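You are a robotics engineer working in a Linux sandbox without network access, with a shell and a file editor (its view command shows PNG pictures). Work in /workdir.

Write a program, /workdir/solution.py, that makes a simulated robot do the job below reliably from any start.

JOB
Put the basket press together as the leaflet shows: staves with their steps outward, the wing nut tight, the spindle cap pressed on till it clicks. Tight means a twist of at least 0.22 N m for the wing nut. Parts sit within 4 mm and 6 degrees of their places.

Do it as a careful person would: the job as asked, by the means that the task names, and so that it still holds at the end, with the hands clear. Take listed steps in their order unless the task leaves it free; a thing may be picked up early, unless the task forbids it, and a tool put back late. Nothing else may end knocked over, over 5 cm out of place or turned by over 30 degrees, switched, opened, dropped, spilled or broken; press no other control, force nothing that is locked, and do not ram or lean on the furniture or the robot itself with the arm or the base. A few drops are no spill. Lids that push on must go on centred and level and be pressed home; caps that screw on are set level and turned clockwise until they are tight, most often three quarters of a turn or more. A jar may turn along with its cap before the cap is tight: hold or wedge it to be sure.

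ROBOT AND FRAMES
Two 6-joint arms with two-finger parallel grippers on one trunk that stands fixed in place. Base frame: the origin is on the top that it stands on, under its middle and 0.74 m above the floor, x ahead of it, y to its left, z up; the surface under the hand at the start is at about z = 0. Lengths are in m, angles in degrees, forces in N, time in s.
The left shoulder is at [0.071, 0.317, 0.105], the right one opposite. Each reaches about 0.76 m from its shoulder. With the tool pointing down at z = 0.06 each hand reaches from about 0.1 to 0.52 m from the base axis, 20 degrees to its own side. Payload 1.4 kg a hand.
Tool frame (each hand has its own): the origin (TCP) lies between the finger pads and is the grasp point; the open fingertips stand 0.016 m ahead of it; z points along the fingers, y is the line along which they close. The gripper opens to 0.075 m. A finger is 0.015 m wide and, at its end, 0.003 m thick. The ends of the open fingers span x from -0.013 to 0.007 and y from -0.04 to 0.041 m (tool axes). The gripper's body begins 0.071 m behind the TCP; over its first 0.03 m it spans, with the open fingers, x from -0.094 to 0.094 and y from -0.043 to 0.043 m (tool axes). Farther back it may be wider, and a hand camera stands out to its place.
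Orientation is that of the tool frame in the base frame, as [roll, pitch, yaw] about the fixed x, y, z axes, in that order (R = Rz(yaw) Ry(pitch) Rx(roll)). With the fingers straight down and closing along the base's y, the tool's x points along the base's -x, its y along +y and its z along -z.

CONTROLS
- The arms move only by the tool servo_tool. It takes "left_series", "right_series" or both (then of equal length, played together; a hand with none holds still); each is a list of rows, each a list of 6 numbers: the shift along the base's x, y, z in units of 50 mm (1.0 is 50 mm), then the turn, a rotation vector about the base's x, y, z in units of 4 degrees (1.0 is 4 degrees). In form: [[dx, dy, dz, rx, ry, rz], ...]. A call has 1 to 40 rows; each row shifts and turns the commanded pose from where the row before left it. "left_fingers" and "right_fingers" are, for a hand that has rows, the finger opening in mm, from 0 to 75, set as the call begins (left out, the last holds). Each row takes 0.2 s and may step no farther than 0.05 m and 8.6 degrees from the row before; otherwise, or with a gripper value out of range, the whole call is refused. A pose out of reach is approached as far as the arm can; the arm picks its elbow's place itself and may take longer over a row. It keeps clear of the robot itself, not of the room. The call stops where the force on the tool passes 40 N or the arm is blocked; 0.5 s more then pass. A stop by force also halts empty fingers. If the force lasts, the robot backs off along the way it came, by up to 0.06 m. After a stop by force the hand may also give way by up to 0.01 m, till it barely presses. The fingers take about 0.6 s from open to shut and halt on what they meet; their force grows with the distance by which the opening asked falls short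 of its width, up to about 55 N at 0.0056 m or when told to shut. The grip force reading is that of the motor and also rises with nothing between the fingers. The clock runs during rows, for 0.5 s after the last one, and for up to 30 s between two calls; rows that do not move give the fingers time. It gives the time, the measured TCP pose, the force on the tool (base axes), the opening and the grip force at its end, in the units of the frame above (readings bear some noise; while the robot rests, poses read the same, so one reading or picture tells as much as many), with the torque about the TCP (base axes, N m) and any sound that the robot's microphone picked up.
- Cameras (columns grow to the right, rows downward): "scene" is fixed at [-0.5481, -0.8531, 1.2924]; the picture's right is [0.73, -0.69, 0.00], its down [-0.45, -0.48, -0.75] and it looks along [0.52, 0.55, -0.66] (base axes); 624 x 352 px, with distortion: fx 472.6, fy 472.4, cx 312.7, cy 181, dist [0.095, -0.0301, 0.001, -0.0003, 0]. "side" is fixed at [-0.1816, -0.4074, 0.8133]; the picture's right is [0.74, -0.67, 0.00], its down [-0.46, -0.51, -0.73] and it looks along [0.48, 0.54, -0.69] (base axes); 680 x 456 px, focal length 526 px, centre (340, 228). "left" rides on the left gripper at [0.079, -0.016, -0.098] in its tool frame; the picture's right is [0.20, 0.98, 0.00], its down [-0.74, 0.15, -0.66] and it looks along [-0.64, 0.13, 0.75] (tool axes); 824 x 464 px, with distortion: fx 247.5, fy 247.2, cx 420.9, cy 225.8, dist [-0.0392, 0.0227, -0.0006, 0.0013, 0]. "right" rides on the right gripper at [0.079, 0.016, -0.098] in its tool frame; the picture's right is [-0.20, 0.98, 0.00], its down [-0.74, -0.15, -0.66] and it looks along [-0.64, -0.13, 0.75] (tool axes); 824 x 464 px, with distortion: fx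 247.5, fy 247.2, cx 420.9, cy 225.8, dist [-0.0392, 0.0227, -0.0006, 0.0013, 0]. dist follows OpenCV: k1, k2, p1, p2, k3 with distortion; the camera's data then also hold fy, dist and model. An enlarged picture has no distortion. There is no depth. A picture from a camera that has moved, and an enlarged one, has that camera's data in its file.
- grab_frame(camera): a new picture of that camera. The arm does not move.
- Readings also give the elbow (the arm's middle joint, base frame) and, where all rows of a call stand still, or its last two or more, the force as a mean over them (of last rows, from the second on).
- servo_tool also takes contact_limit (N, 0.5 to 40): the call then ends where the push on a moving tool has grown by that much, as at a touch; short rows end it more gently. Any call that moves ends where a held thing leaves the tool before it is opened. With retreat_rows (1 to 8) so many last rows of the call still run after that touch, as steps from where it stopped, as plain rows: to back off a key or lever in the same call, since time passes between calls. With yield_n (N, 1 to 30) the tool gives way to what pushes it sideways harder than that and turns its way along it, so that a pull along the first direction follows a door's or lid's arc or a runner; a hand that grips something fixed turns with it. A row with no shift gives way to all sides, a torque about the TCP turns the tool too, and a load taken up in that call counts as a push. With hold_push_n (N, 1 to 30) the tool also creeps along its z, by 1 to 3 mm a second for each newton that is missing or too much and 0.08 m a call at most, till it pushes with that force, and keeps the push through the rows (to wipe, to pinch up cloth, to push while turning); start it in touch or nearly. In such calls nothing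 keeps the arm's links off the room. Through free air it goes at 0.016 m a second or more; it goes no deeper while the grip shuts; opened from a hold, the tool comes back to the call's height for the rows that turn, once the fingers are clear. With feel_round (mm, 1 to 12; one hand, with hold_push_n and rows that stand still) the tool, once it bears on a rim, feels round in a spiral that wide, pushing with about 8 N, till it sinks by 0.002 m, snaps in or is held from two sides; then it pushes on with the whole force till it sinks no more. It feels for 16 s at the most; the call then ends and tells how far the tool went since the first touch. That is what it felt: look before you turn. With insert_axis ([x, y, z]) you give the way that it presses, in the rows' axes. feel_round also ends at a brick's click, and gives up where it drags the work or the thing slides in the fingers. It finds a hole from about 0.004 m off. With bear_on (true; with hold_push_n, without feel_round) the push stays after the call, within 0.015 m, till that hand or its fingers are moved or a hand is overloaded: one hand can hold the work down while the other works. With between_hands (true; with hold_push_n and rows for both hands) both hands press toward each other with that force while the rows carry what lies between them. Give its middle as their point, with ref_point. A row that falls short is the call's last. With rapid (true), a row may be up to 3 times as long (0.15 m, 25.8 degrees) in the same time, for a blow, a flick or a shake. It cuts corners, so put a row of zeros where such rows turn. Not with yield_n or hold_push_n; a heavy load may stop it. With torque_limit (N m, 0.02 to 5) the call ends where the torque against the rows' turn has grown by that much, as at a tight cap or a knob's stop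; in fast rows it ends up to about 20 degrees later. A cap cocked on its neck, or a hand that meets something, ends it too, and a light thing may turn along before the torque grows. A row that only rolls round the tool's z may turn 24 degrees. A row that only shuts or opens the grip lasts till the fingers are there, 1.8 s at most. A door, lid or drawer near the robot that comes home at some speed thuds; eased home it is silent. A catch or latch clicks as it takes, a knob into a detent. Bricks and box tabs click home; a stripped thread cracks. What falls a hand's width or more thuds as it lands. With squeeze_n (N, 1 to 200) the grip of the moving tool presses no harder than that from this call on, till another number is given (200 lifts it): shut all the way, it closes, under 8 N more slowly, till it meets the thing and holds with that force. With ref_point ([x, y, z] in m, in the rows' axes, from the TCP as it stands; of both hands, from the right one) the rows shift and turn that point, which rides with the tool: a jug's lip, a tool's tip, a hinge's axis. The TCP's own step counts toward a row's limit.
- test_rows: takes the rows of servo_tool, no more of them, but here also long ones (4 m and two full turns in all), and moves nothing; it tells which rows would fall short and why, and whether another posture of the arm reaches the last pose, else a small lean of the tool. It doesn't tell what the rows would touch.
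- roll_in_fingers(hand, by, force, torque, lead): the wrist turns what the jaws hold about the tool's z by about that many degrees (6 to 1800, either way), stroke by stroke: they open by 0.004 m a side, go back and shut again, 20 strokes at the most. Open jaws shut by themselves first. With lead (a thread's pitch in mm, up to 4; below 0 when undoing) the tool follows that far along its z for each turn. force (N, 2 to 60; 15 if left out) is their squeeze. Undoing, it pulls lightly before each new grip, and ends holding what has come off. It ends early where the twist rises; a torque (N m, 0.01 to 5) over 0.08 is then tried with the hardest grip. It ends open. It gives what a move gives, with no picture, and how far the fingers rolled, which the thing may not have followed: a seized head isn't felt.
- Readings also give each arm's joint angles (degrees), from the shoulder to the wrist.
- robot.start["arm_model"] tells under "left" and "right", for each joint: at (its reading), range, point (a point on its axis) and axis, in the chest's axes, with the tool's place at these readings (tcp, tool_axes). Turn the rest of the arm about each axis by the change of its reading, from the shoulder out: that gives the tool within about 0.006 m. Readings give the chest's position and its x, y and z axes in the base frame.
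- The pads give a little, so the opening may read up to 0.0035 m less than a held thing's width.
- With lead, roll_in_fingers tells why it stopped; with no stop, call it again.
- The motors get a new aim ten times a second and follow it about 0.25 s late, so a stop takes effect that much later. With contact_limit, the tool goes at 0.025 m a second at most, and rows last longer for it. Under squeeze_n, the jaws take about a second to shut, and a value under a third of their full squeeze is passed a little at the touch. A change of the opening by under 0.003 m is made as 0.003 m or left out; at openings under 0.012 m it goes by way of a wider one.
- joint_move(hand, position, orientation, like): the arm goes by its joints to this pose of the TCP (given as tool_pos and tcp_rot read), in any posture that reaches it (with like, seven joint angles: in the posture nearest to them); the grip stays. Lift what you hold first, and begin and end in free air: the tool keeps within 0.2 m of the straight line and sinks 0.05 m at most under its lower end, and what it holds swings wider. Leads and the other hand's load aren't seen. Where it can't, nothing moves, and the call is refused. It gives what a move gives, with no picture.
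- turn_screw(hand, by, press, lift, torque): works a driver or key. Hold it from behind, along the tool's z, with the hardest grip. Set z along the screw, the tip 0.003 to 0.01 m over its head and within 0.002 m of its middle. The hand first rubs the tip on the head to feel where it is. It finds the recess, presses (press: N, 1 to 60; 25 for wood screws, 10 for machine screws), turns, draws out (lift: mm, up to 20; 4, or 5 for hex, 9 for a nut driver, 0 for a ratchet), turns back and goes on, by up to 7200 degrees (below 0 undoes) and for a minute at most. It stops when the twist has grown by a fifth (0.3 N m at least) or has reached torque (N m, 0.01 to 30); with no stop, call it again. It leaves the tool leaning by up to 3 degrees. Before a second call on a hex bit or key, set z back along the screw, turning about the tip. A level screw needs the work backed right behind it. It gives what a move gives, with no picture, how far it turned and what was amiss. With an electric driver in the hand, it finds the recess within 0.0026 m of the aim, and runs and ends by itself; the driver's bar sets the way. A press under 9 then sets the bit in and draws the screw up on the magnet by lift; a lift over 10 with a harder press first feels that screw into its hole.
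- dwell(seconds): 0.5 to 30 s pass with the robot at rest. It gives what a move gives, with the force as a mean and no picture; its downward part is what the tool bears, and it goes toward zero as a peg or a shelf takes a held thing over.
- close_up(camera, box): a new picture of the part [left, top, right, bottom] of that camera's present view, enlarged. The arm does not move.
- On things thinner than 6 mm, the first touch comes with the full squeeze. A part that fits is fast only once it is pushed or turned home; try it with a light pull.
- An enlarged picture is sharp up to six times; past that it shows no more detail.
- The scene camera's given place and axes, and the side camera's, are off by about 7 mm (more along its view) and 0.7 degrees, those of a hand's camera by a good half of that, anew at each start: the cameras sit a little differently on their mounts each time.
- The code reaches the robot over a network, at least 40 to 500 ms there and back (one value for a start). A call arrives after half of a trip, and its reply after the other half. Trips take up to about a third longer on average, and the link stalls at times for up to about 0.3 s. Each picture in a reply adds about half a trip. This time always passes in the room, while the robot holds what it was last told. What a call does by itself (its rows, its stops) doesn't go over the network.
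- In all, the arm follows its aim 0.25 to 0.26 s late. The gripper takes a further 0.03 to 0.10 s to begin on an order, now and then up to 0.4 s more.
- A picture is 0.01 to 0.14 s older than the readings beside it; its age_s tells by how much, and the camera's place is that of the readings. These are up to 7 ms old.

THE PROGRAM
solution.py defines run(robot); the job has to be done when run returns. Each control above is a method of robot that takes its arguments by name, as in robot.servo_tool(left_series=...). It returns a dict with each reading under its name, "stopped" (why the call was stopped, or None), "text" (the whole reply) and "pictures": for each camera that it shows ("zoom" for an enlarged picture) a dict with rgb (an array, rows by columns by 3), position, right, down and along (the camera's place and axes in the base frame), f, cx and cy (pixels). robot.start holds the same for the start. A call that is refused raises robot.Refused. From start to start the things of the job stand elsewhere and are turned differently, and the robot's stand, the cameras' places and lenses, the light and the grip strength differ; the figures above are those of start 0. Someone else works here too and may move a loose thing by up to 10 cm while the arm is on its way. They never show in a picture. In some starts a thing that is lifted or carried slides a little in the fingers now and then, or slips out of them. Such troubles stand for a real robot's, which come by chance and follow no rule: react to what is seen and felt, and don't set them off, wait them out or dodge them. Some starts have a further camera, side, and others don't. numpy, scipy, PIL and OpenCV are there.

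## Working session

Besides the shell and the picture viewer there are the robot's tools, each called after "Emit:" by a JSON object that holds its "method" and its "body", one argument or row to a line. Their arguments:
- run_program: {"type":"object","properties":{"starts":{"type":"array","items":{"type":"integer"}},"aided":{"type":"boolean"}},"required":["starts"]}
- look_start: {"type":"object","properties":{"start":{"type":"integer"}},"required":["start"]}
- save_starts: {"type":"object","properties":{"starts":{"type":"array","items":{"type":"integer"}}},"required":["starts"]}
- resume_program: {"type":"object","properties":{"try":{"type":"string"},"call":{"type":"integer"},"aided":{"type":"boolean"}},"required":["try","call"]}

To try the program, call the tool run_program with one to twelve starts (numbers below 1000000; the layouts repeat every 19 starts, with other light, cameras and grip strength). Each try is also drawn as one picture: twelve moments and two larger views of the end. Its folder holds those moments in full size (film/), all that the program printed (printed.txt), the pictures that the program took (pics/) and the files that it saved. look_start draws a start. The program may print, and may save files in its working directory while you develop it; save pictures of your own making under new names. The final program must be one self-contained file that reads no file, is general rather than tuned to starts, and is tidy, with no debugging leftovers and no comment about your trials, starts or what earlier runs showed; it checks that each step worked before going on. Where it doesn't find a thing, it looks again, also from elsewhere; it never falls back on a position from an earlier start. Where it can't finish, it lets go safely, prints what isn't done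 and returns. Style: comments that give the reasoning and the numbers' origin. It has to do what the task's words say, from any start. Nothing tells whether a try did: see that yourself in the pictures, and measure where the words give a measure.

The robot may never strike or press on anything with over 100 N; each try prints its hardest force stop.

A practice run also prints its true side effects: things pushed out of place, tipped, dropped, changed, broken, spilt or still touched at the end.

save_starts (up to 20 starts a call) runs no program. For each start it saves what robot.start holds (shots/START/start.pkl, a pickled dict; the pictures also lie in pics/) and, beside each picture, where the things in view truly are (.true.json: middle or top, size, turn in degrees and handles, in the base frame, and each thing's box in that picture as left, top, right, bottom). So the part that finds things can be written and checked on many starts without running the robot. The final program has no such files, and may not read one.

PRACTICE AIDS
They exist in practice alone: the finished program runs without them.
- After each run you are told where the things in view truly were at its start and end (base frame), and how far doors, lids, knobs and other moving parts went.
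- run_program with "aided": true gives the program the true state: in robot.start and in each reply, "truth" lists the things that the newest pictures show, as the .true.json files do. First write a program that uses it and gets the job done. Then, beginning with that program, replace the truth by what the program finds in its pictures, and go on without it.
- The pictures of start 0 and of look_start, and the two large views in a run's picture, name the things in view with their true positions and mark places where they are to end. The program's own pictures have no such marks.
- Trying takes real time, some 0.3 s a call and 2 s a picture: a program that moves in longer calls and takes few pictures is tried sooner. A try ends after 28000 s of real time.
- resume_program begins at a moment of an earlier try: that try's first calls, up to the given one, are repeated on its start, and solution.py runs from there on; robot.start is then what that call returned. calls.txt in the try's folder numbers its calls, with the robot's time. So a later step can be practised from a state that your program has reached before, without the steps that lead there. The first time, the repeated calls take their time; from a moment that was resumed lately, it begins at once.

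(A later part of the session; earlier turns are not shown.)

```bash
cd /workdir; cat src/b_parts.py src/c_arm.py
```

```text
# ---------------------------------------------------------------------------
# The kit and the hand. All sizes are in millimetres, measured in close-ups.
# Each part stands on z = 0 of its own frame, the way up that the leaflet shows.
# ---------------------------------------------------------------------------

DISH_FLOOR = 36.0
SOCKET_CIRCLE = 47.5
SOCKET_TOP = 52.0
THREAD_TOP = 166.0
SPINDLE_TOP = 190.0
STAVE_HEIGHT = 95.0


def dish_shape(sockets=8):
    """The dish with its spindle and sockets."""
    press = Shape()
    press.lathe([(90, 35.2), (90, 50), (85.8, 50)])
    press.arc(85.8, DISH_FLOOR)
    press.tube(85.8, 90, 35.2, 50)
    press.tube(0, 90, 35.2, DISH_FLOOR)
    socket = Shape()
    socket.box((-7.25, 7.25), (-14.35, 14.35), (DISH_FLOOR, SOCKET_TOP))
    socket.lines([(x, y, SOCKET_TOP) for x, y in
                  ((3.95, 11.05), (-3.95, 11.05), (-3.95, -11.05), (3.95, -11.05))], True)
    for k in range(sockets):
        press.add(socket, rot_z(45 * k) @ shift(SOCKET_CIRCLE * MM))
    for r, z0, z1 in ((6, DISH_FLOOR, THREAD_TOP), (4.5, THREAD_TOP, SPINDLE_TOP - 1)):
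        press.cones.append(np.array([r, z0, r, z1]) * MM)
        press.tube(0, r, z0, z1)
    press.arc(3.5, SPINDLE_TOP)
    return press


def feet_shape():
    """The three feet, and the spout, which points along -x."""
    feet, foot = Shape(), Shape()
    for z in (0, 4.7):
        foot.lines([(92, 10.9, z), (111, 10.9, z), (111, -10.9, z), (92, -10.9, z)])
    foot.box((60, 111), (-10.9, 10.9), (0, 4.7), False)
    foot.box((60, 88), (-10.9, 10.9), (0, 35), False)
    for k in range(3):
        feet.add(foot, rot_z(120 * k))
    feet.box((-112, -88), (-8, 8), (15, 44), False)
    return feet


def press_shape():
    press = dish_shape()
    press.add(feet_shape(), np.eye(4))
    return press


def plate_shape(r, thickness, hub, height, mouth):
    plate = Shape()
    plate.lathe([(r, 0), (r, thickness)])
    plate.lathe([(hub, thickness), (hub, height), (mouth, height)])
    plate.tube(6.7, r, 0, thickness)
    plate.tube(6.7, hub, 0, height)
    return plate


def hoop_shape(inner, outer, reach):
    """A band with a lug at either end of its x axis."""
    hoop, lug = Shape(), Shape()
    hoop.lathe([(outer, 0), (outer, 13.8), (inner, 13.8)])
    hoop.arc(inner, 0)
    hoop.tube(inner, outer, 0, 13.8)
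    for z in (0, 13.8):
        lug.lines([(outer, 4.9, z), (reach, 4.9, z), (reach, -4.9, z), (outer, -4.9, z)])
    for y in (-4.9, 4.9):
        lug.lines([(reach, y, 0), (reach, y, 13.8)])
    lug.box((outer - 1, reach), (-4.9, 4.9), (0, 13.8), False)
    for yaw in (0, 180):
        hoop.add(lug, rot_z(yaw))
    return hoop


def ring_shape(r, height, bore):
    ring = Shape()
    ring.lathe([(r, 0), (r, height), (bore, height)])
    ring.tube(bore, r, 0, height)
    return ring


def nut_shape():
    """The wings lie along x."""
    nut, wing = ring_shape(12.5, 15.8, 6.5), Shape()
    outline = [(11.4, 1), (28, 8.3), (28.6, 24.2), (16.6, 24), (11.1, 15.8)]
    wing.prism(*([(x, y, z) for x, z in outline] for y in (-3.4, 3.4)))
    for yaw in (0, 180):
        nut.add(wing, rot_z(yaw))
    return nut


def cap_shape():
    cap = Shape()
    cap.lathe([(9, 0), (9, 15.7), (6, 21)])
    cap.tube(0, 9, 0, 15.7)
    cap.tube(0, 6, 0, 21)
    return cap


def stave_shape():
    """The origin is under the tenon; the steps face +x and curve about the spindle."""
    stave, half, back = Shape(), 15.5, 43.5 - SOCKET_CIRCLE
    profile = [(49, 95), (52.1, 89), (52.1, 68), (55.1, 68), (56.5, 66.3), (56.5, 32), (60, 32), (60, 16.4)]

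    def front(r, y, z):
        return math.sqrt(r * r - y * y) - SOCKET_CIRCLE, y, z

    for r, z in profile:
        stave.arc(r, z, (-SOCKET_CIRCLE, 0), math.asin(half / r))
    for y in (-half, half):
        stave.lines([(back, y, 16.4), (back, y, 95)] + [front(r, y, z) for r, z in profile], True)
    for z in (16.4, 95):
        stave.lines([(back, -half, z), (back, half, z)])
    for step in (profile[:2], profile[3:5], profile[6:7]):
        levels = step + [(step[-1][0], 16.4)]
        stave.solid([front(r, y, z) for r, z in levels for y in np.linspace(-half, half, 5)]
                    + [(back, y, z) for _, z in levels for y in (-half, half)])
    stave.box((-4, 4), (-11, 11), (1.4, 16.4))
    stave.solid([(x, y, z) for z, inset in ((0, 1.5), (1.4, 0)) for x in (inset - 4, 4 - inset)
                 for y in (inset - 11, 11 - inset)])
    return stave


# The staves come in two rows in their rack, steps outward, leaning that way as far as the slots let them.
SLOTS = np.array([rot_z(side) @ shift(33.1 * MM, y * MM, 6 * MM) @ rot_y(1.2)
                  for side in (90, -90) for y in (-93, -31, 31, 93)])


def rack_shape(slots=()):
    """The rack, with staves in these slots."""
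    rack = Shape()
    rack.box((-115, 115), (-52, 52), (0, 20))
    for slot in slots:
        rack.add(stave_shape(), slot)
    return rack


def leaflet_shape():
    """An A3 card that faces -x and leans back by 30 degrees, with the frames of its pictures."""
    card, leaflet = Shape(), Shape()
    card.lines([(0, -211, 0), (0, -211, 301), (0, 211, 301), (0, 211, 0)], True)
    for z in (9, 94, 184, 270):
        card.lines([(0, -202, z), (0, 202, z)])
    for y, low, high in ((-202, 9, 270), (-101, 94, 270), (-51, 9, 94), (0, 94, 270), (101, 9, 270), (202, 9, 270)):
        card.lines([(0, y, low), (0, y, high)])
    leaflet.add(card, rot_y(30))
    leaflet.prism(*([(0, y, 0), (150.5, y, 260.6), (150.5, y, 0)] for y in (-211, 211)), False)
    return leaflet


# Sections through a finger with the grip shut: z, inner y, outer y, and the x of its rear edge.
# The pad toes in by 3.4 degrees; the front edge, turned to the camera, runs straight at x = 5.5.
BLADE = [(15, -0.4, 2.8, -7.5), (-11.7, 1.2, 7.7, -30), (-35, 2.6, 17, -54), (-50, 3.5, 24, -91),
         (-66, 3.5, 24, -91)]


def finger_shape(side):
    finger = Shape()
    mirror = np.array([1, side, 1])
    finger.lines(mirror * [(5.4, 3.16, -45), (5.46, -0.37, 14.5), (5.46, 2.8, 14.5),
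                           (5.33, 7.65, -11.7), (5.8, 20, -42)])
    for pair in zip(BLADE, BLADE[1:]):
        finger.solid([mirror * (x, y, z) for z, inner, outer, rear in pair
                      for x in (5.4, rear) for y in (inner, outer)])
    return finger


def palm_shape():
    palm = Shape()
    palm.box((-91, 6), (-41, 41), (-86, -61), False)
    palm.box((-70, -12), (-29, 29), (-165, -86), False)
    return palm


FINGERS = {side: finger_shape(side) for side in (-1, 1)}
PALM = palm_shape()


def patch(corners, spacing):
    """Points spread over a four-sided patch, from millimetres to metres."""
    a, b, c, d = np.asarray(corners, float)
    u, v = (np.linspace(0, 1, 2 + int(max(np.linalg.norm(p - q), np.linalg.norm(r - s)) / spacing))
            for p, q, r, s in ((a, b, d, c), (a, d, b, c)))
    u, v = (k.reshape(-1, 1) for k in np.meshgrid(u, v))
    return ((1 - v) * (a + u * (b - a)) + v * (d + u * (c - d))) * MM


def bunches(points, size=24):
    """Points split into close-lying bunches of equal size."""
    if len(points) <= size:
        return [np.resize(points, (size, 3))]
    points = points[np.argsort(points[:, np.ptp(points, axis=0).argmax()])]
    return bunches(points[:len(points) // 2], size) + bunches(points[len(points) // 2:], size)


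@functools.cache
def hand_skin(opening, camera_side):
    """Bunches of points on the hand, in the tool frame, to keep it off things. The opening is in mm."""
    points = []
    for side in (-1, 1):
        for (z0, in0, out0, rear0), (z1, in1, out1, rear1), spacing in zip(BLADE, BLADE[1:], (7, 11, 16, 24)):
            for y0, y1 in ((in0, in1), (out0, out1)):
                face = np.array([(6, y0, z0), (rear0, y0, z0), (rear1, y1, z1), (6, y1, z1)])
                points.append(patch((face + [0, opening / 2, 0]) * [1, side, 1], spacing))
    for z, spacing in ((-61, 11), (-86, 30)):
        points.append(patch([(6, -41, z), (-91, -41, z), (-91, 41, z), (6, 41, z)], spacing))
    # The camera's housing and the strut that carries it.
    y0, y1 = camera_side * 16 - 15, camera_side * 16 + 15
    outline = [(-10, -112), (70, -104), (88, -90), (102, -107), (85, -123)]
    for (x0, z0), (x1, z1) in zip(outline, outline[1:]):
        points.append(patch([(x0, y0, z0), (x1, y0, z1), (x1, y1, z1), (x0, y1, z0)], 12))
    return np.array(bunches(np.unique(np.vstack(points).round(5), axis=0)))


# ---------------------------------------------------------------------------
# The arms.
# ---------------------------------------------------------------------------

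# How far each joint's command must lead before it overcomes its friction. The elbow's
# sign is set against its neighbours' so that shaking all joints hardly tilts the tool.
STICTION = np.array([0.45, 0.55, -0.7, 0.65, 0.45, 0.6]) * DEG
# The joints' springs, in N m to the radian.
STIFFNESS = np.array([80, 80, 80, 10, 10, 10])
# A shake that dies away, in units of that, leaves every joint at its command.
FADE = np.linspace(2.0, 0.3, 12)


def spins(axis, angles):
    """Turns about one coordinate axis, as a stack of poses."""
    i, j = (axis + 1) % 3, (axis + 2) % 3
    T = np.tile(np.eye(4), (len(angles), 1, 1))
    T[:, i, i] = T[:, j, j] = np.cos(angles)
    T[:, j, i], T[:, i, j] = np.sin(angles), -np.sin(angles)
    return T


def tool_reading(reply, hand):
    R = Rotation.from_euler("xyz", reply[hand + "_tcp_rot"], degrees=True).as_matrix()
    return pose(R, reply[hand + "_tool_pos"])


def camera_pose(picture):
    axes = np.array([picture["right"], picture["down"], picture["along"]]).T
    return pose(Rotation.from_matrix(axes).as_matrix(), picture["position"])


class Linkage:
    """An arm's geometry, taken from the robot's own model.

    Joint angles are in radians: bearing, shoulder, elbow and wrist pitch (each 0 when in line,
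    with the arm straight up), the wrist's sideways lean and the roll. All methods take stacks.
    """

    AXES = (2, 1, 1, 1, 0, 2)

    def __init__(self, start, hand):
        model, used = start["arm_model"][hand], [0, 1, 3, 4, 5, 6]
        chest = pose(np.array(start["chest axes"]).T, start["chest position"])
        point = apply(chest, model["point"])[used]
        axis = np.array(model["axis"])[used] @ chest[:3, :3].T
        tool = chest @ pose(np.array(model["tool_axes"]).T, model["tcp"])
        meet = point[4] + axis[4] * ((point[5] - point[4]) @ axis[4])
        self.foot = np.r_[point[0, :2], point[1, 2]]
        self.out, *self.lengths = np.linalg.norm(np.diff([self.foot, *point[1:4], meet], axis=0), axis=1)
        self.tcp = -apply(inverse(tool), meet)
        at = self.solve(tool[None])
        sense = [F[0, :3, k] @ a for F, k, a in zip(self.frames(at), self.AXES, axis)]
        travel = (np.array(model["range"]) - np.array(model["at"])[:, None])[used] * DEG
        self.limits = np.sort(at.T + np.sign(sense)[:, None] * travel, axis=1).T
        # With the elbow nearly straight, the least error in reach swings it a long way.
        self.limits[0, 2] = max(self.limits[0, 2], 20 * DEG)

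    def frames(self, q):
        """The pose of each joint, then of the tool."""
        before = [shift(*self.foot), shift(self.out), *(shift(z=d) for d in self.lengths), np.eye(4)]
        frames = [np.eye(4)]
        for step, axis, angles in zip(before, self.AXES, q.T):
            frames.append(frames[-1] @ step @ spins(axis, angles))
        return frames[1:] + [frames[-1] @ shift(*self.tcp)]

    def solve(self, T):
        """The joint angles, elbow up, for tool poses; not a number where out of reach."""
        upper, fore, wrist = self.lengths
        meet = T[:, :3, 3] - T[:, :3, :3] @ self.tcp - self.foot
        bearing = np.arctan2(meet[:, 1], meet[:, 0])
        R = spins(2, -bearing) @ T
        pitch = np.arctan2(R[:, 0, 2], R[:, 2, 2]) % (2 * math.pi)
        r = np.hypot(meet[:, 0], meet[:, 1]) - self.out - wrist * np.sin(pitch)
        z = meet[:, 2] - wrist * np.cos(pitch)
        cosine = (r * r + z * z - upper ** 2 - fore ** 2) / (2 * upper * fore)
        # The margin lets a noisy reading of a straight arm through.
        elbow = np.where(np.abs(cosine) < 1.02, np.arccos(np.clip(cosine, -1, 1)), np.nan)
        shoulder = np.arctan2(r, z) - np.arctan2(fore * np.sin(elbow), upper + fore * np.cos(elbow))
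        return np.c_[bearing, shoulder, elbow, pitch - shoulder - elbow,
                     -np.arcsin(np.clip(R[:, 1, 2], -1, 1)), np.arctan2(R[:, 1, 0], R[:, 1, 1])]


class Arm:
    """One arm with its hand and camera. Poses and angles are the true ones, not those read.

    The readings differ from the truth by an offset and a sag in each joint and by how the whole
    arm stands. These errors are fitted to the camera's sightings of the press.
    """

    # Their likely sizes: joint offsets, sag for each metre of overhang, then a shift and a turn
    # of the whole arm, and of the tool on its wrist.
    DOUBT = np.r_[np.array([0.7, 0.7, 0.7, 3, 3, 3, 2, 2, 4, 6]) * DEG,
                  np.array([30, 30, 10]) * MM, np.array([0.5, 0.5, 5]) * DEG,
                  np.array([1, 1, 2]) * MM, np.array([0.3, 0.3, 0.1]) * DEG]

    def __init__(self, robot, hand):
        self.robot, self.hand = robot, hand
        self.linkage = Linkage(robot.start, hand)
        self.errors = np.zeros(len(self.DOUBT))
        self.sightings = []
        self.lens = robot.start["pictures"][hand]
        self.mount = inverse(tool_reading(robot.start, hand)) @ camera_pose(self.lens)
        self.held = None        # the part in the hand, and its pose in the tool frame
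        self.heard = ""         # the sounds during this arm's moves
        self.take_readings(robot.start)
        self.command = self.reading

    # -- The model ----------------------------------------------------------

    def bend(self, q):
        """True angles less read ones."""
        frames = self.linkage.frames(q)
        mass = (frames[5] @ shift(z=0.07))[:, :3, 3]
        bend = np.tile(self.errors[:6], (len(q), 1))
        for j in range(1, 5):
            overhang = np.cross(UP, mass - frames[j][:, :3, 3])
            bend[:, j] += self.errors[5 + j] * (overhang * frames[j][:, :3, Linkage.AXES[j]]).sum(1)
        return bend

    def ends(self):
        """What the errors add before the first joint and after the last."""
        foot = shift(*self.linkage.foot)
        return moved(foot, self.errors[10:16]) @ inverse(foot), moved(np.eye(4), self.errors[16:])

    def frames(self, q):
        before, after = self.ends()
        frames = [before @ F for F in self.linkage.frames(np.atleast_2d(q))]
        return frames[:6] + [frames[6] @ after]

    def solve(self, T):
        before, after = self.ends()
        return self.linkage.solve(inverse(before) @ np.reshape(T, (-1, 4, 4)) @ inverse(after))

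    def room(self, q):
        """Degrees to the nearest joint limit, by the true and by the read angles."""
        low, high = self.linkage.limits
        room = np.min([np.minimum(a - low, high - a).min(1) for a in (q, q - self.bend(q))], axis=0)
        return np.nan_to_num(room / DEG, nan=-90)

    def true_angles(self, reading):
        reading = np.atleast_2d(reading)
        return reading + self.bend(reading + self.errors[:6])

    @property
    def q(self):
        return self.true_angles(self.reading)[0]

    @property
    def T(self):
        return self.frames(self.q)[-1][0]

    @property
    def aim(self):
        """The pose that the arm would take if nothing held it back."""
        return self.frames(self.true_angles(self.command))[-1][0]

    def learn(self):
        """Fit the errors to the sightings: pairs of read angles and the tool's pose as seen."""
        readings, seen = map(np.array, zip(*self.sightings))

        def misfit(scaled):
            self.errors = scaled * self.DOUBT
            model = self.frames(self.true_angles(readings))[-1]
            turns = Rotation.from_matrix(seen[:, :3, :3] @ model[:, :3, :3].transpose(0, 2, 1))
            # Play in the gears leaves each sighting some 0.5 mm and 0.12 degrees off.
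            return np.r_[(seen - model)[:, :3, 3].ravel() / (0.5 * MM),
                         turns.as_rotvec().ravel() / (0.12 * DEG), scaled]

        misfit(least_squares(misfit, self.errors / self.DOUBT, loss="soft_l1", f_scale=2).x)

    # -- Moving -------------------------------------------------------------

    def take_readings(self, reply):
        self.reading = self.linkage.solve(tool_reading(reply, self.hand)[None])[0]
        self.opening = reply[self.hand + "_gripper_width"]
        self.force = np.array(reply[self.hand + "_force"])
        self.torque = np.array(reply[self.hand + "_ft_torque"])
        self.reply = reply

    def rows(self, commands):
        """The robot's rows, in its units of 50 mm and 4 degrees, that lead through these commands."""
        poses = self.linkage.frames(np.vstack([self.command, commands]))[-1]
        return np.array([gap(A, B) / ([0.05] * 3 + [4 * DEG] * 3) for A, B in zip(poses, poses[1:])])

    def play(self, path, shake=0.0, fingers=None, **options):
        """Go through these joint angles, one to a row. Tells why it stopped early, if it did."""
        path = np.atleast_2d(path)
        swing = shake * (-1.0) ** np.arange(len(path))
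        commands = path - self.bend(path) + swing[:, None] * STICTION
        # A row may step 50 mm and 8.6 degrees; longer steps are split.
        sizes = (np.linalg.norm(self.rows(commands).reshape(-1, 2, 3), axis=2) / (0.9, 2)).max(1)
        commands = np.vstack([np.linspace(a, b, int(size) + 2)[1:]
                              for a, b, size in zip([self.command, *commands], commands, sizes)])
        if fingers is not None:
            options[self.hand + "_fingers"] = min(fingers / MM, 75)
        for first in range(0, len(commands), 40):
            options[self.hand + "_series"] = self.rows(commands[first:first + 40]).tolist()
            try:
                self.take_readings(self.robot.servo_tool(**options))
            except self.robot.Refused as refusal:
                raise Trouble(f"the {self.hand} arm's move was refused: {refusal}") from refusal
            self.command = commands[first:first + 40][-1]
            self.heard += "".join(line for line in self.reply["text"].splitlines() if line.startswith("heard"))
            stopped = self.reply["stopped"] or ("out of reach" in self.reply["text"] and "out of reach")
            if stopped:
                self.command = self.reading
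                if self.held and "left the tool" in stopped:
                    raise Trouble(f"the {self.held[0].name} slipped in the fingers")
                return stopped
        return None

    def allows(self, corners):
        """Whether the robot's own guard lets the arm pass by way of these joint angles."""
        corners = np.vstack([self.true_angles(self.command), corners])
        path = np.vstack([np.linspace(a, b, 40 // len(corners) + 1)[1:] for a, b in zip(corners, corners[1:])])
        try:
            reply = self.robot.test_rows(**{self.hand + "_series": self.rows(path - self.bend(path)).tolist()})
        except self.robot.Refused:
            return False
        return "fall short" not in reply["text"]

    def glide(self, corners, **options):
        """Go through free air by way of these joint angles, easing in and out."""
        corners = np.vstack([self.true_angles(self.command), corners])
        path = np.vstack([np.linspace(a, b, 25) for a, b in zip(corners, corners[1:])])
        tool = self.frames(path)[-1]
        swing = Rotation.from_matrix(tool[1:, :3, :3] @ tool[:-1, :3, :3].transpose(0, 2, 1)).magnitude()
        swing = np.maximum(swing, np.abs(np.diff(path, axis=0)).max(1))
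        stride = np.linalg.norm(np.diff(tool[:, :3, 3], axis=0), axis=1)
        # At most 4 cm and 7 degrees to a row, and less with something in the hand.
        rows = np.r_[0, np.cumsum(np.maximum(stride / 0.04, swing / (7 * DEG)))] * (1.5 if self.held else 1)
        count = int(rows[-1]) + 4
        pace = np.minimum(np.minimum(np.arange(count) + 1, count - np.arange(count)), 4)
        along = np.cumsum(pace) / pace.sum() * rows[-1]
        stopped = self.play(np.array([np.interp(along, rows, angles) for angles in path.T]).T, **options)
        # In free air only friction parts a joint from its command; anything more is sag or drift.
        self.command = self.reading + np.clip(self.command - self.reading, -np.abs(STICTION), np.abs(STICTION))
        return stopped

    def follow(self, poses, shake=0.0, **options):
        path = self.solve(poses)
        if self.room(path).min() < -2:
            raise Trouble(f"the {self.hand} arm cannot reach along its path")
        return self.play(path, shake, **options)

    def line(self, T, stride=5 * MM):
        """Poses that lead straight to T, by at most this stride and 3 degrees to a row."""
        start = self.aim
        step = gap(start, T)
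        count = 1 + int(max(np.linalg.norm(step[:3]) / stride, np.linalg.norm(step[3:]) / (3 * DEG)))
        return [blend(start, T, (k + 1) / count) for k in range(count)]

    def settle(self, T, within=MM, way=()):
        """Bring the tool to pose T in free air, from close by or along a way of poses.

        Tells what kept it from getting there, if anything did.
        """
        foot, before = self.held[1] if self.held else np.eye(4), np.inf
        for attempt in range(4):
            stopped = self.follow([*way] + [T] * (len(FADE) + 1), np.r_[np.ones(len(way)), FADE, 0])
            miss, way = gap(self.T @ foot, T @ foot), ()
            miss = np.linalg.norm(miss[:3]) + 0.03 * np.linalg.norm(miss[3:])
            # A miss that a correction does not shrink means contact; more would only press harder.
            if stopped or miss > max(0.8 * before, within + 3 * MM):
                return stopped or "something holds it back"
            # The shake shows where the command really leads, give or take 0.6 mm each time.
            self.command, before = self.command + (self.reading - self.command) / (1 + attempt / 2), miss
            if miss < within:
                break
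        return None

    def grip(self, opening, **options):
        """Set the fingers and give them a second."""
        self.play(np.repeat(self.true_angles(self.command), 5, axis=0), fingers=opening, **options)

    def eased(self, poses, pivot):
        """These tool poses, each tipped outward as far as the wrist's range needs.

        The pivot is a point in the tool frame.
        """
        points = poses[:, :3, :3] @ pivot + poses[:, :3, 3]
        axes = unit(np.cross(points - self.linkage.foot, UP))
        poses, tipped = poses.copy(), poses.copy()
        room = self.room(self.solve(poses))
        for _ in range(30):
            if room.min() >= 2:
                break
            tipped[:, :3, :3] = Rotation.from_rotvec(axes * 1.5 * DEG).as_matrix() @ tipped[:, :3, :3]
            tipped[:, :3, 3] = points - tipped[:, :3, :3] @ pivot
            now = self.room(self.solve(tipped))
            better = (room < 2) & (now > room)
            poses[better], room[better] = tipped[better], now[better]
        return poses

    def press(self, poses, force, shake):
        """Follow these poses with the load's foot bearing down with this force (N).

        Each joint leads by just what its spring needs. A command that simply lay deeper would
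        fold the soft wrist, and tip the load and slide it aside.
        """
        frames = self.frames(self.q)
        foot = (frames[-1][0] @ self.held[1])[:3, 3]
        torques = [np.cross(F[0, :3, k], foot - F[0, :3, 3]) @ -UP for F, k in zip(frames, Linkage.AXES)]
        return self.play(self.solve(poses) + np.reshape(force, (-1, 1)) * torques / STIFFNESS, shake)

    # -- Looking ------------------------------------------------------------

    def picture(self, points=None, margin=8 * MM):
        """A picture from the hand: the whole view, or a close-up that takes in these points."""
        if points is None:
            return self.robot.grab_frame(camera=self.hand)["pictures"][self.hand]
        view = View(self.lens, [Link(self.T @ self.mount)])
        around = np.vstack([np.eye(3), -np.eye(3)]) * margin
        at = np.clip(view.project((np.asarray(points)[:, None] + around).reshape(-1, 3)), 0, view.size)
        # Past six times a close-up shows no more.
        half = view.size / 2 * np.clip((np.ptp(at, axis=0) / view.size).max(), 1 / 6, 0.99)
        middle = np.clip((at.min(0) + at.max(0)) / 2, half, view.size - half)
        box = [int(k) for k in (*(middle - half), *(middle + half))]
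        return self.robot.close_up(camera=self.hand, box=box)["pictures"]["zoom"]

    def hand_items(self, link):
        """The hand's own parts, which hide things from a camera."""
        fingers = [Item(FINGERS[side], link, Link(shift(y=side * self.opening / 2)), fitted=False,
                        margin=1.5 * MM) for side in (-1, 1)]
        return fingers + [Item(PALM, link, fitted=False, margin=3 * MM)]

    def calibrate_mount(self):
        """Find where the camera sits on the hand, from the fingers' edges at two openings."""
        at = self.mount[:3, 3]
        # The camera's given place is off by some 3 mm and 0.3 degrees along each axis.
        slip = Link(np.eye(4), (3, 3, 3, 0.3, 0.3, 0.3))
        chain, views = [Link(shift(*at)), slip, Link(shift(*-at) @ self.mount)], []
        for opening in (0.045, 0.075):
            self.grip(opening)
            items = [Item(FINGERS[side], Link(shift(y=side * self.opening / 2))) for side in (-1, 1)]
            frame = [(0.005, y * (opening / 2 + 0.02), z) for y in (-1, 1) for z in (-0.04, 0.02)]
            views.append(View(self.picture(apply(self.T, frame)), chain, items))
        starts = [shift(*d) for d in np.vstack([np.zeros(3), np.eye(3), -np.eye(3)]) * 4 * MM]
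        if best_fit(views, slip, starts, (3, 2, 1, 0.5, 0.25)).score() < 0.45:
            return False
        self.mount = chain_pose(chain)
        return True

    # -- The room that it takes ---------------------------------------------

    def balls(self, q):
        """Balls around the upper arm (5), forearm, wrist and hand: middles and radii."""
        frames = self.frames(q)
        upper, fore, wrist = self.linkage.lengths
        spots = ([(1, (0, 0, upper * t), 0.045) for t in np.linspace(0, 1, 5)]
                 + [(2, (-0.02, 0, fore * t), 0.045) for t in np.linspace(0.2, 1, 5)]
                 + [(3, (0, 0, wrist), 0.04), (3, (-0.045, 0, wrist + 0.01), 0.042), (5, (0, 0, 0.04), 0.036),
                    (6, (-0.041, 0, -0.08), 0.07), (6, (-0.015, 0, -0.02), 0.055),
                    (6, (0.035, 0, -0.115), 0.025), (6, self.mount[:3, 3] + (0.007, 0, -0.008), 0.022)])
        middles = np.stack([(frames[k] @ np.r_[at, 1])[:, :3] for k, at, _ in spots], axis=1)
        return middles, np.array([radius for _, _, radius in spots])
```

```bash
cd /workdir; cat src/d_scene.py src/e_find.py
```

```text
# ---------------------------------------------------------------------------
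# The table: what stands on it, and ways for the arms between these things.
# ---------------------------------------------------------------------------

class Thing:
    """Something on the table. Its pose is None while it is not known."""

    def __init__(self, name, shape, T=None, period=0, falls=()):
        self.name, self.shape, self.T = name, shape, T
        self.period = period    # degrees after which it looks the same; 0 if it is round
        self.falls = falls      # the turns that take it to the other ways it can lie
        self.corners = np.vstack(shape.blocks)
        self.low, self.high = self.corners.min(0), self.corners.max(0)
        self.centre, self.radius = (self.low + self.high) / 2, (self.high - self.low).max() / 2
        self.skin = np.array(bunches(np.vstack([shape.points[::4], self.corners])))

    def outline(self, T=None):
        return apply(self.T if T is None else T, self.corners)

    def middle(self, T=None):
        return apply(self.T if T is None else T, self.centre)

    def turns(self):
        """The turns about its own axis that make no difference."""
        return np.array([rot_z(a) for a in np.arange(0, 360, self.period or 12)])

    def attitudes(self, step, fallen=False):
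        """The ways it can rest on the table over the origin, at headings so many degrees apart."""
        found = []
        for R in (np.eye(4), *self.falls) if fallen else (np.eye(4),):
            rest = shift(*-self.middle(R)[:2], -self.outline(R)[:, 2].min()) @ R
            period = self.period if abs(R[2, 2]) > 0.99 else 360
            found += [rot_z(a) @ rest for a in np.arange(0, period or 1, step)]
        return np.array(found)


def grid(x, y, pitch):
    """Points of the table top, in rows."""
    u, v = np.meshgrid(np.arange(*x, pitch), np.arange(*y, pitch), indexing="ij")
    return np.stack([u, v, 0 * u], axis=-1)


def parked(arm, bearing=None):
    """Drawn back over its stand with the hand high, by default turned away from the other arm."""
    return np.array([30 * np.sign(arm.linkage.foot[1]) if bearing is None else bearing, -25, 80, 88, 0, 0]) * DEG


class Scene:
    # Clearances beyond this are all alike.
    PLENTY = 0.03

    def __init__(self, robot):
        self.robot = robot
        self.random = np.random.default_rng(0)
        self.left, self.right = self.arms = Arm(robot, "left"), Arm(robot, "right")
        stand, mast = Shape(), Shape()
        stand.tube(0, 42, 0, 110)
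        stand.box((-36, 36), (-100, 100), (0, 6), False)
        mast.tube(0, 50, 0, 900)
        self.things = [Thing("arm stand", stand, shift(*arm.linkage.foot[:2])) for arm in self.arms]
        self.things.append(Thing("camera mast", mast, shift()))
        # The hands stay above this height while anything on the table is unaccounted for.
        self.floor = 0.0
        # Postures in which something went wrong, as pairs of an arm and its joint angles.
        self.shunned = []
        self.press = self.rack = self.beyond = None
        self.clicked = False

    def other(self, arm):
        return self.left if arm is self.right else self.right

    def placed(self, *but):
        return [thing for thing in self.things if thing.T is not None and thing not in but]

    def clearance(self, arm, q, opening=None, skip=(), planning=False):
        """For each set of joint angles, the least distance from the arm and its load to anything.

        For planning, the hand counts as empty and the other arm as parked.
        """
        q, load, other = np.atleast_2d(q), None if planning else arm.held, self.other(arm)
        skin = hand_skin(round((opening or arm.opening) / MM), np.sign(arm.mount[1, 3]))
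        # The fingertips are meant to come close to the table.
        tips = (np.linalg.norm(skin[..., ::2], axis=2) < 0.02) * 0.008
        if load:
            skin = np.vstack([skin, apply(load[1], load[0].skin)])
            tips = np.vstack([tips, np.zeros(load[0].skin.shape[:2])])
        tool, (balls, radii) = arm.frames(q)[-1], arm.balls(q)
        heights = tool[:, 2, :3] @ skin.reshape(-1, 3).T + tool[:, 2, 3:] + tips.ravel()
        least = np.minimum(heights.min(1), (balls[:, 3:13, 2] - radii[3:13]).min(1))
        least = np.minimum(least - self.floor, self.PLENTY)
        # Balls around the bunches tell which of them need a closer look.
        middles = skin.mean(1)
        padding = np.r_[np.linalg.norm(skin - middles[:, None], axis=2).max(1), radii[3:13]]
        middles = np.concatenate([middles @ tool[:, :3, :3].transpose(0, 2, 1) + tool[:, None, :3, 3],
                                  balls[:, 3:13]], axis=1)
        for thing in self.placed(*skip):
            to_thing = inverse(thing.T)
            local = apply(to_thing, middles)
            row, k = np.nonzero(np.maximum(thing.low - local, local - thing.high).max(2) - padding < least[:, None])
            if len(row):
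                bound = thing.shape.distance(local[row, k]) - padding[k]
                np.minimum.at(least, row, bound + np.where(k < len(skin), 2 * padding[k], 0))
                close = (bound < least[row]) & (k < len(skin))
                T = to_thing @ tool[row[close]]
                points = skin[k[close]] @ T[:, :3, :3].transpose(0, 2, 1) + T[:, None, :3, 3]
                np.minimum.at(least, row[close], thing.shape.distance(points.reshape(-1, 3)).reshape(-1, 24).min(1))
        others, sizes = other.balls(parked(other) if planning else other.q)
        apart = np.linalg.norm(balls[:, :, None] - others, axis=3) - radii[:, None] - sizes
        folded = np.linalg.norm(balls[:, 13:, None] - balls[:, None, :5], axis=3) - radii[13:, None] - radii[:5]
        # The robot's own guard steps in early between the arms; the balls are roomy within one.
        return np.minimum(least, np.minimum(apart.min((1, 2)) - 0.01, folded.min((1, 2)) + 0.01))

    def waypoints(self, arm, ends, scatter, count):
        """Postures to try between two ends: raised over the straight way, or drawn back."""
        share = self.random.choice([0, 0, 0.25, 0.5, 0.75, 1, 1], count)
        tools = arm.frames(ends)[-1]
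        raised = []
        for t in share:
            T = moved(blend(*tools, t), self.random.normal(0, scatter, 6) * [0.15, 0.15, 0, 0.5, 0.5, 1])
            T[2, 3] += self.random.uniform(0.01, 0.2)
            raised.append(moved(T, np.r_[0, 0, 0, unit(np.cross(T[:3, 3] - arm.linkage.foot, UP))
                                         * self.random.uniform(0, 0.6)]))
        back = ends[0] + share[:, None] * (ends[1] - ends[0])
        back[:, 1:] += self.random.uniform(0.1, 1, (count, 1)) * (parked(arm) - back)[:, 1:]
        nodes = np.vstack([arm.solve(raised), back + self.random.normal(0, scatter / 2, back.shape)])
        nodes = nodes[arm.room(nodes) > 2]
        return nodes[self.clearance(arm, nodes) > 0.022]

    def route(self, arm, goal):
        """Joint angles by way of which the arm gets to the goal without touching anything."""
        ends = np.array([arm.q, goal])
        at_ends = self.clearance(arm, ends)

        def free(legs):
            paths = [np.linspace(a, b, 4 + int(np.abs(b - a).max() / (2.5 * DEG))) for a, b in legs]
            if not paths:
                return np.zeros(0, bool)
            q = np.vstack(paths)
            # Underway the arm strays by up to a centimetre; near either end it goes slowly.
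            needed = np.minimum((at_ends - 3 * MM + 0.03 * cdist(q, ends)).min(1), 0.018)
            firsts = np.cumsum([0] + [len(path) for path in paths[:-1]])
            return np.logical_and.reduceat(self.clearance(arm, q) >= needed, firsts)

        if free([ends])[0] and arm.allows(ends[1:]):
            return ends[1:]
        for scatter, count in ((0.1, 25), (0.15, 60), (0.25, 120), (0.4, 200)):
            nodes = self.waypoints(arm, ends, scatter, count)
            early = nodes[free([(ends[0], node) for node in nodes])]
            late = nodes[free([(node, ends[1]) for node in nodes])]
            lengths = cdist(early, ends[:1]) + cdist(early, late) + cdist(ends[1:], late)
            legs = [(early[k // len(late)], late[k % len(late)]) for k in np.argsort(lengths, None)[:count]]
            legs += [(node, node) for node in early if (node == late).all(1).any()]
            for leg in [leg for leg, good in zip(legs, free(legs)) if good][:3]:
                if arm.allows(np.vstack([leg, goal])):
                    return np.vstack([leg, goal])
        raise Trouble(f"the {arm.hand} arm finds no free way")

    def travel(self, arm, goal, **options):
        stopped = arm.glide(self.route(arm, goal), **options)
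        if stopped:
            raise Trouble(f"the {arm.hand} arm was stopped on its way: {stopped}")

    def park(self, arm, bearing=None):
        if np.abs(parked(arm, bearing) - arm.q).max() > 5 * DEG:
            self.travel(arm, parked(arm, bearing))

    def way_out(self, arm, T, straight=0.0, opening=None):
        """Poses from T that go straight up so far, and then by the best slant into the open.

        On the slant the hand may tip about its load's foot, to keep within its range.
        """
        way = [shift(z=h) @ T for h in np.linspace(0, straight, 1 + math.ceil(straight / (4 * MM)))]
        slants = [UP] + [(math.cos(a), math.sin(a), z) for a in np.arange(12) * 30 * DEG for z in (0.2, 1.5)]
        reaches = np.arange(16) * 7 * MM
        rays = np.tile(way[-1], (len(slants), len(reaches), 1, 1))
        rays[..., :3, 3] += unit(slants)[:, None] * reaches[:, None]
        rays = arm.eased(rays.reshape(-1, 4, 4), arm.held[1][:3, 3] if arm.held else np.zeros(3))
        q = arm.solve(rays)
        clear, reached = np.full(len(q), -1.0), arm.room(q) > 0
        clear[reached] = self.clearance(arm, q[reached], opening)
        clear = clear.reshape(len(slants), -1)
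        # The best slant ends in the open, is short, and nowhere comes closer than at its start.
        worth = np.minimum(clear, 0.024) + 4 * np.minimum.accumulate(clear, 1) - 0.05 * reaches
        worth[0] += 0.001
        best, count = np.unravel_index(worth.argmax(), worth.shape)
        return way + list(rays.reshape(*clear.shape, 4, 4)[best, 1:count + 1])

    def viewpoints(self, arm, target, distances, heights=(35, 88), count=12000, most=250):
        """Free postures that show the target clear of the fingers, from these distances and
        heights (degrees over the table)."""
        draw = lambda *limits: self.random.uniform(*limits, count)
        rays = spins(2, draw(0, 2 * math.pi)) @ spins(1, (90 + draw(*heights)) * DEG)
        # The fingers fill the picture's middle, so the target goes 14 to 30 degrees above that.
        cameras = rays @ spins(2, draw(0, 2 * math.pi)) @ spins(1, draw(-25, 25) * DEG) \
            @ spins(0, draw(-30, -20) * DEG)
        cameras[:, :3, 3] = target - rays[:, :3, 2] * draw(*distances)[:, None]
        q = arm.solve(cameras @ inverse(arm.mount))
        q = q[(arm.room(q) > 3) & (np.abs(q[:, 4]) < 50 * DEG)][:most]
        return q[self.clearance(arm, q) > 0.022]

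    def view(self, arm, picture, hand=None, fitted=(), hidden=()):
        """A hand's picture with the items to fit, and all else that may stand in front of them."""
        hand = hand or Link(arm.T)
        others = [Item(thing.shape, Link(thing.T), fitted=False, margin=1.5 * MM)
                  for thing in self.placed(*hidden)]
        return View(picture, [hand, Link(arm.mount)], [*fitted, *arm.hand_items(hand), *others])


# ---------------------------------------------------------------------------
# Finding the press, and calibrating the arms on it.
# ---------------------------------------------------------------------------

# The part of the table that the arms can work on.
TABLE_X, TABLE_Y = (0.04, 0.72), (-0.46, 0.68)
# While a part is unaccounted for, the hands stay this high: over the staves in their rack.
UNSEEN = 0.11


def free_pixels(view):
    """Which pixels show none of the view's other items: the hand, and things already found."""
    camera = chain_pose(view.chain)
    free = np.ones(view.size[::-1], np.uint8)
    for item in view.items:
        for block in () if item.fitted else item.shape.blocks:
            local = apply(inverse(camera) @ chain_pose(item.chain), block)
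            local = local[local[:, 2] > 0.005]
            if len(local) > 2:
                cv2.fillConvexPoly(free, cv2.convexHull(view.pixels(local).astype(np.int32)), 0)
    return cv2.erode(free, np.ones((5, 5))) > 0


def peaks(scores, count, apart):
    """Indices of the highest local maxima of a 2-d array."""
    top = (scores == cv2.dilate(scores, np.ones((apart, apart)))) & (scores > 0)
    return np.argwhere(top)[np.argsort(-scores[top])[:count]]


def locate_dish(pictures):
    """Roughly where the press stands: the one red disc of 18 cm, in any of these pictures."""
    pitch = 5 * MM
    spots = grid(TABLE_X, TABLE_Y, pitch) + (0, 0, 0.045)
    red = np.zeros(spots.shape[:2], np.float32)
    for picture in pictures:
        view = View(picture, [Link(camera_pose(picture))])
        at = view.project(spots.reshape(-1, 3)).reshape(*red.shape, 2).astype(np.float32)
        colour = cv2.remap(view.image, at, None, cv2.INTER_LINEAR)
        # Log of red over green: 0.1 to 0.35 on the wood, over 0.7 on the red paint.
        red = np.maximum(red, colour[..., 0] - colour[..., 1] > 0.55)
    disc = cv2.getStructuringElement(cv2.MORPH_ELLIPSE, (37, 37)).astype(np.float32)
    filled = cv2.filter2D(red, -1, disc / disc.sum(), borderType=cv2.BORDER_CONSTANT)
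    filled = cv2.GaussianBlur(filled, (0, 0), 2)
    best = np.unravel_index(filled.argmax(), filled.shape)
    return spots[best][:2] if filled[best] > 0.5 else None


def best_turn(view, item, period):
    """Fit an upright item whose place is about right, trying all its turns."""
    link, yaws = item.chain[0], np.arange(0, period, 1.5)
    T = chain_pose(item.chain)
    maps = edge_maps(view, 0.8 * view.scale(T[:3, 3]))
    scores = np.array([sweep(view, maps, item.shape, T @ rot_z(yaw), np.zeros((1, 3))) for yaw in yaws])
    return best_fit([view], link, [link.T] + [link.T @ rot_z(yaws[i]) for i, _ in peaks(scores, 3, 5)])


def sight_press(scene, arm):
    """Find the dish in the hand's picture. Gives the tool's true pose, or None, and how well
    the feet show at each of the eight turns that the sockets leave open."""
    press, first = scene.press, not (scene.left.sightings or scene.right.sightings)
    doubt = 0.045 if len(arm.sightings) < 2 else 0.02
    hand = Link(arm.T, (doubt / MM,) * 3 + (doubt / 0.15 / DEG,) * 3)
    # The sockets would mislead until their turn is known, so at first rim and spindle go alone.
    item = Item(dish_shape(0) if first else press.shape, Link(press.T))
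    view = scene.view(arm, arm.picture(press.outline(), doubt + 0.01), hand, [item], [press, scene.beyond])
    middle, eye = apply(press.T, (0, 0, 0.05)), (arm.T @ arm.mount)[:3, 3]
    sight = unit(middle - eye)
    across = unit(np.cross(sight, UP))
    offsets = grid((-doubt, doubt), (-doubt, doubt), 1.5 * MM) @ [across, np.cross(sight, across), sight]
    maps, free, starts = edge_maps(view, 1.5 * view.scale(middle)), free_pixels(view), []
    for depth in (0,) if len(arm.sightings) > 2 else (-0.02, 0, 0.02):
        scores = sweep(view, maps, item.shape, press.T, offsets.reshape(-1, 3) + depth * sight, free)
        for i, j in peaks(scores.reshape(offsets.shape[:2]), 2, 5):
            # The dish may seem displaced because it is, or because the hand leans.
            lean = about(eye, np.cross(offsets[i, j], sight) / np.linalg.norm(middle - eye))
            starts += [shift(*-depth * sight) @ about(middle, sight * twist * DEG) @ change @ arm.T
                       for change in (lean, shift(*-offsets[i, j]))
                       for twist in ((0,) if arm.sightings else (-3, 3))]
    fit = best_fit([view], hand, starts, (4, 2, 1, 0.5, 0.3))
    if first:
        item.shape = press.shape
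        fit = best_turn(view, item, 45)
    # True fits score 0.55 to 0.7, false ones under 0.4.
    if fit.score() < 0.46 or fit.seen() < 1000:
        return None, 0
    seen = chain_pose(item.chain)
    if first:
        # The first sighting says where the press stands, taking the hand's reading for true.
        press.T = upright(arm.T @ inverse(hand.T) @ seen)
        press.T[2, 3] = 0
    tool, votes = press.T @ inverse(seen) @ hand.T, []
    for k in range(8):
        feet = Item(feet_shape(), Link(press.T @ rot_z(45 * k)))
        fit = Fit([scene.view(arm, view.picture, Link(tool), [feet], [scene.beyond])], (0.5,))
        votes.append(fit.seen() * (fit.score() - 0.15))
    return tool, np.array(votes)


def calibrate(scene, arm):
    """Look at the press from postures as unlike as can be, until the arm's errors are known."""
    choices = scene.viewpoints(arm, apply(scene.press.T, (0, 0, 0.06)), (0.2, 0.34), (35, 75))
    steepness = unit((arm.frames(choices)[-1] @ arm.mount)[:, :3, 3] - scene.press.T[:3, 3])[:, 2]
    taken, mounted, votes = [arm.q], False, 0
    for _ in range(18):
        # The dish is easiest to find from above. Later each step goes a moderate way, so that
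        # the last sightings still tell where to look.
        worth = cdist(choices, taken).min(1) - 0.4 * np.linalg.norm(choices - arm.q, axis=1)
        taken.append(choices[np.argmax(worth if arm.sightings else np.minimum(worth, 0.1) + steepness)])
        try:
            scene.travel(arm, taken[-1])
        except Trouble:
            continue
        mounted = mounted or arm.calibrate_mount()
        seen, feet = sight_press(scene, arm) if mounted else (None, 0)
        if seen is not None:
            arm.sightings.append((arm.reading, seen))
            arm.learn()
            votes = votes + feet
        if len(arm.sightings) == 8:
            return votes
    raise Trouble(f"the {arm.hand} camera does not make out the press")


def recentre(scene):
    """Correct the press's place, which came from one crooked reading, by where the arms stand."""
    change = inverse(upright(blend(*(arm.ends()[0] for arm in scene.arms), 0.5)))
    change[2, 3] = 0
    scene.press.T = change @ scene.press.T
    for arm in scene.arms:
        arm.sightings = [(reading, change @ T) for reading, T in arm.sightings]
        arm.learn()


def find_press(scene):
    """Raise both hands, find the press, and calibrate each arm on it."""
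    for arm in scene.arms:
        out = arm.T[:3, 3] - arm.linkage.foot
        arm.follow(arm.line(shift(*arm.T[:2, 3], 0.24) @ rot_z(math.atan2(out[1], out[0]) / DEG)
                            @ rot_y(140) @ rot_z(arm.q[5] / DEG), 0.02))
    # Nothing of the kit stands higher than the spindle.
    scene.floor = SPINDLE_TOP * MM
    pictures = [p for name, p in scene.robot.start["pictures"].items() if name in ("scene", "side")]
    for bearings in ((-20, 40), (20, 10), (-45, -10)):
        for arm, bearing in zip(scene.arms, bearings):
            scene.park(arm, bearing)
            pictures.append(arm.picture())
        place = locate_dish(pictures)
        if place is not None:
            break
    else:
        raise Trouble("the press is nowhere to be seen")
    scene.press = Thing("press", dish_shape(), shift(*place))
    # Until the rest is found, the hands stay over the staves' tops and near the press's far rim.
    beyond = Shape()
    beyond.box((150, 400), (-500, 500), (0, 300), False)
    scene.beyond = Thing("unknown ground", beyond, shift(*place))
    scene.things += [scene.press, scene.beyond]
    scene.floor = UNSEEN
    votes = 0
    for arm in scene.arms:
        scene.park(scene.other(arm))
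        votes = votes + calibrate(scene, arm)
    scene.things.remove(scene.press)
    scene.press = Thing("press", press_shape(), scene.press.T @ rot_z(45 * votes.argmax()))
    scene.things.append(scene.press)
    recentre(scene)
```

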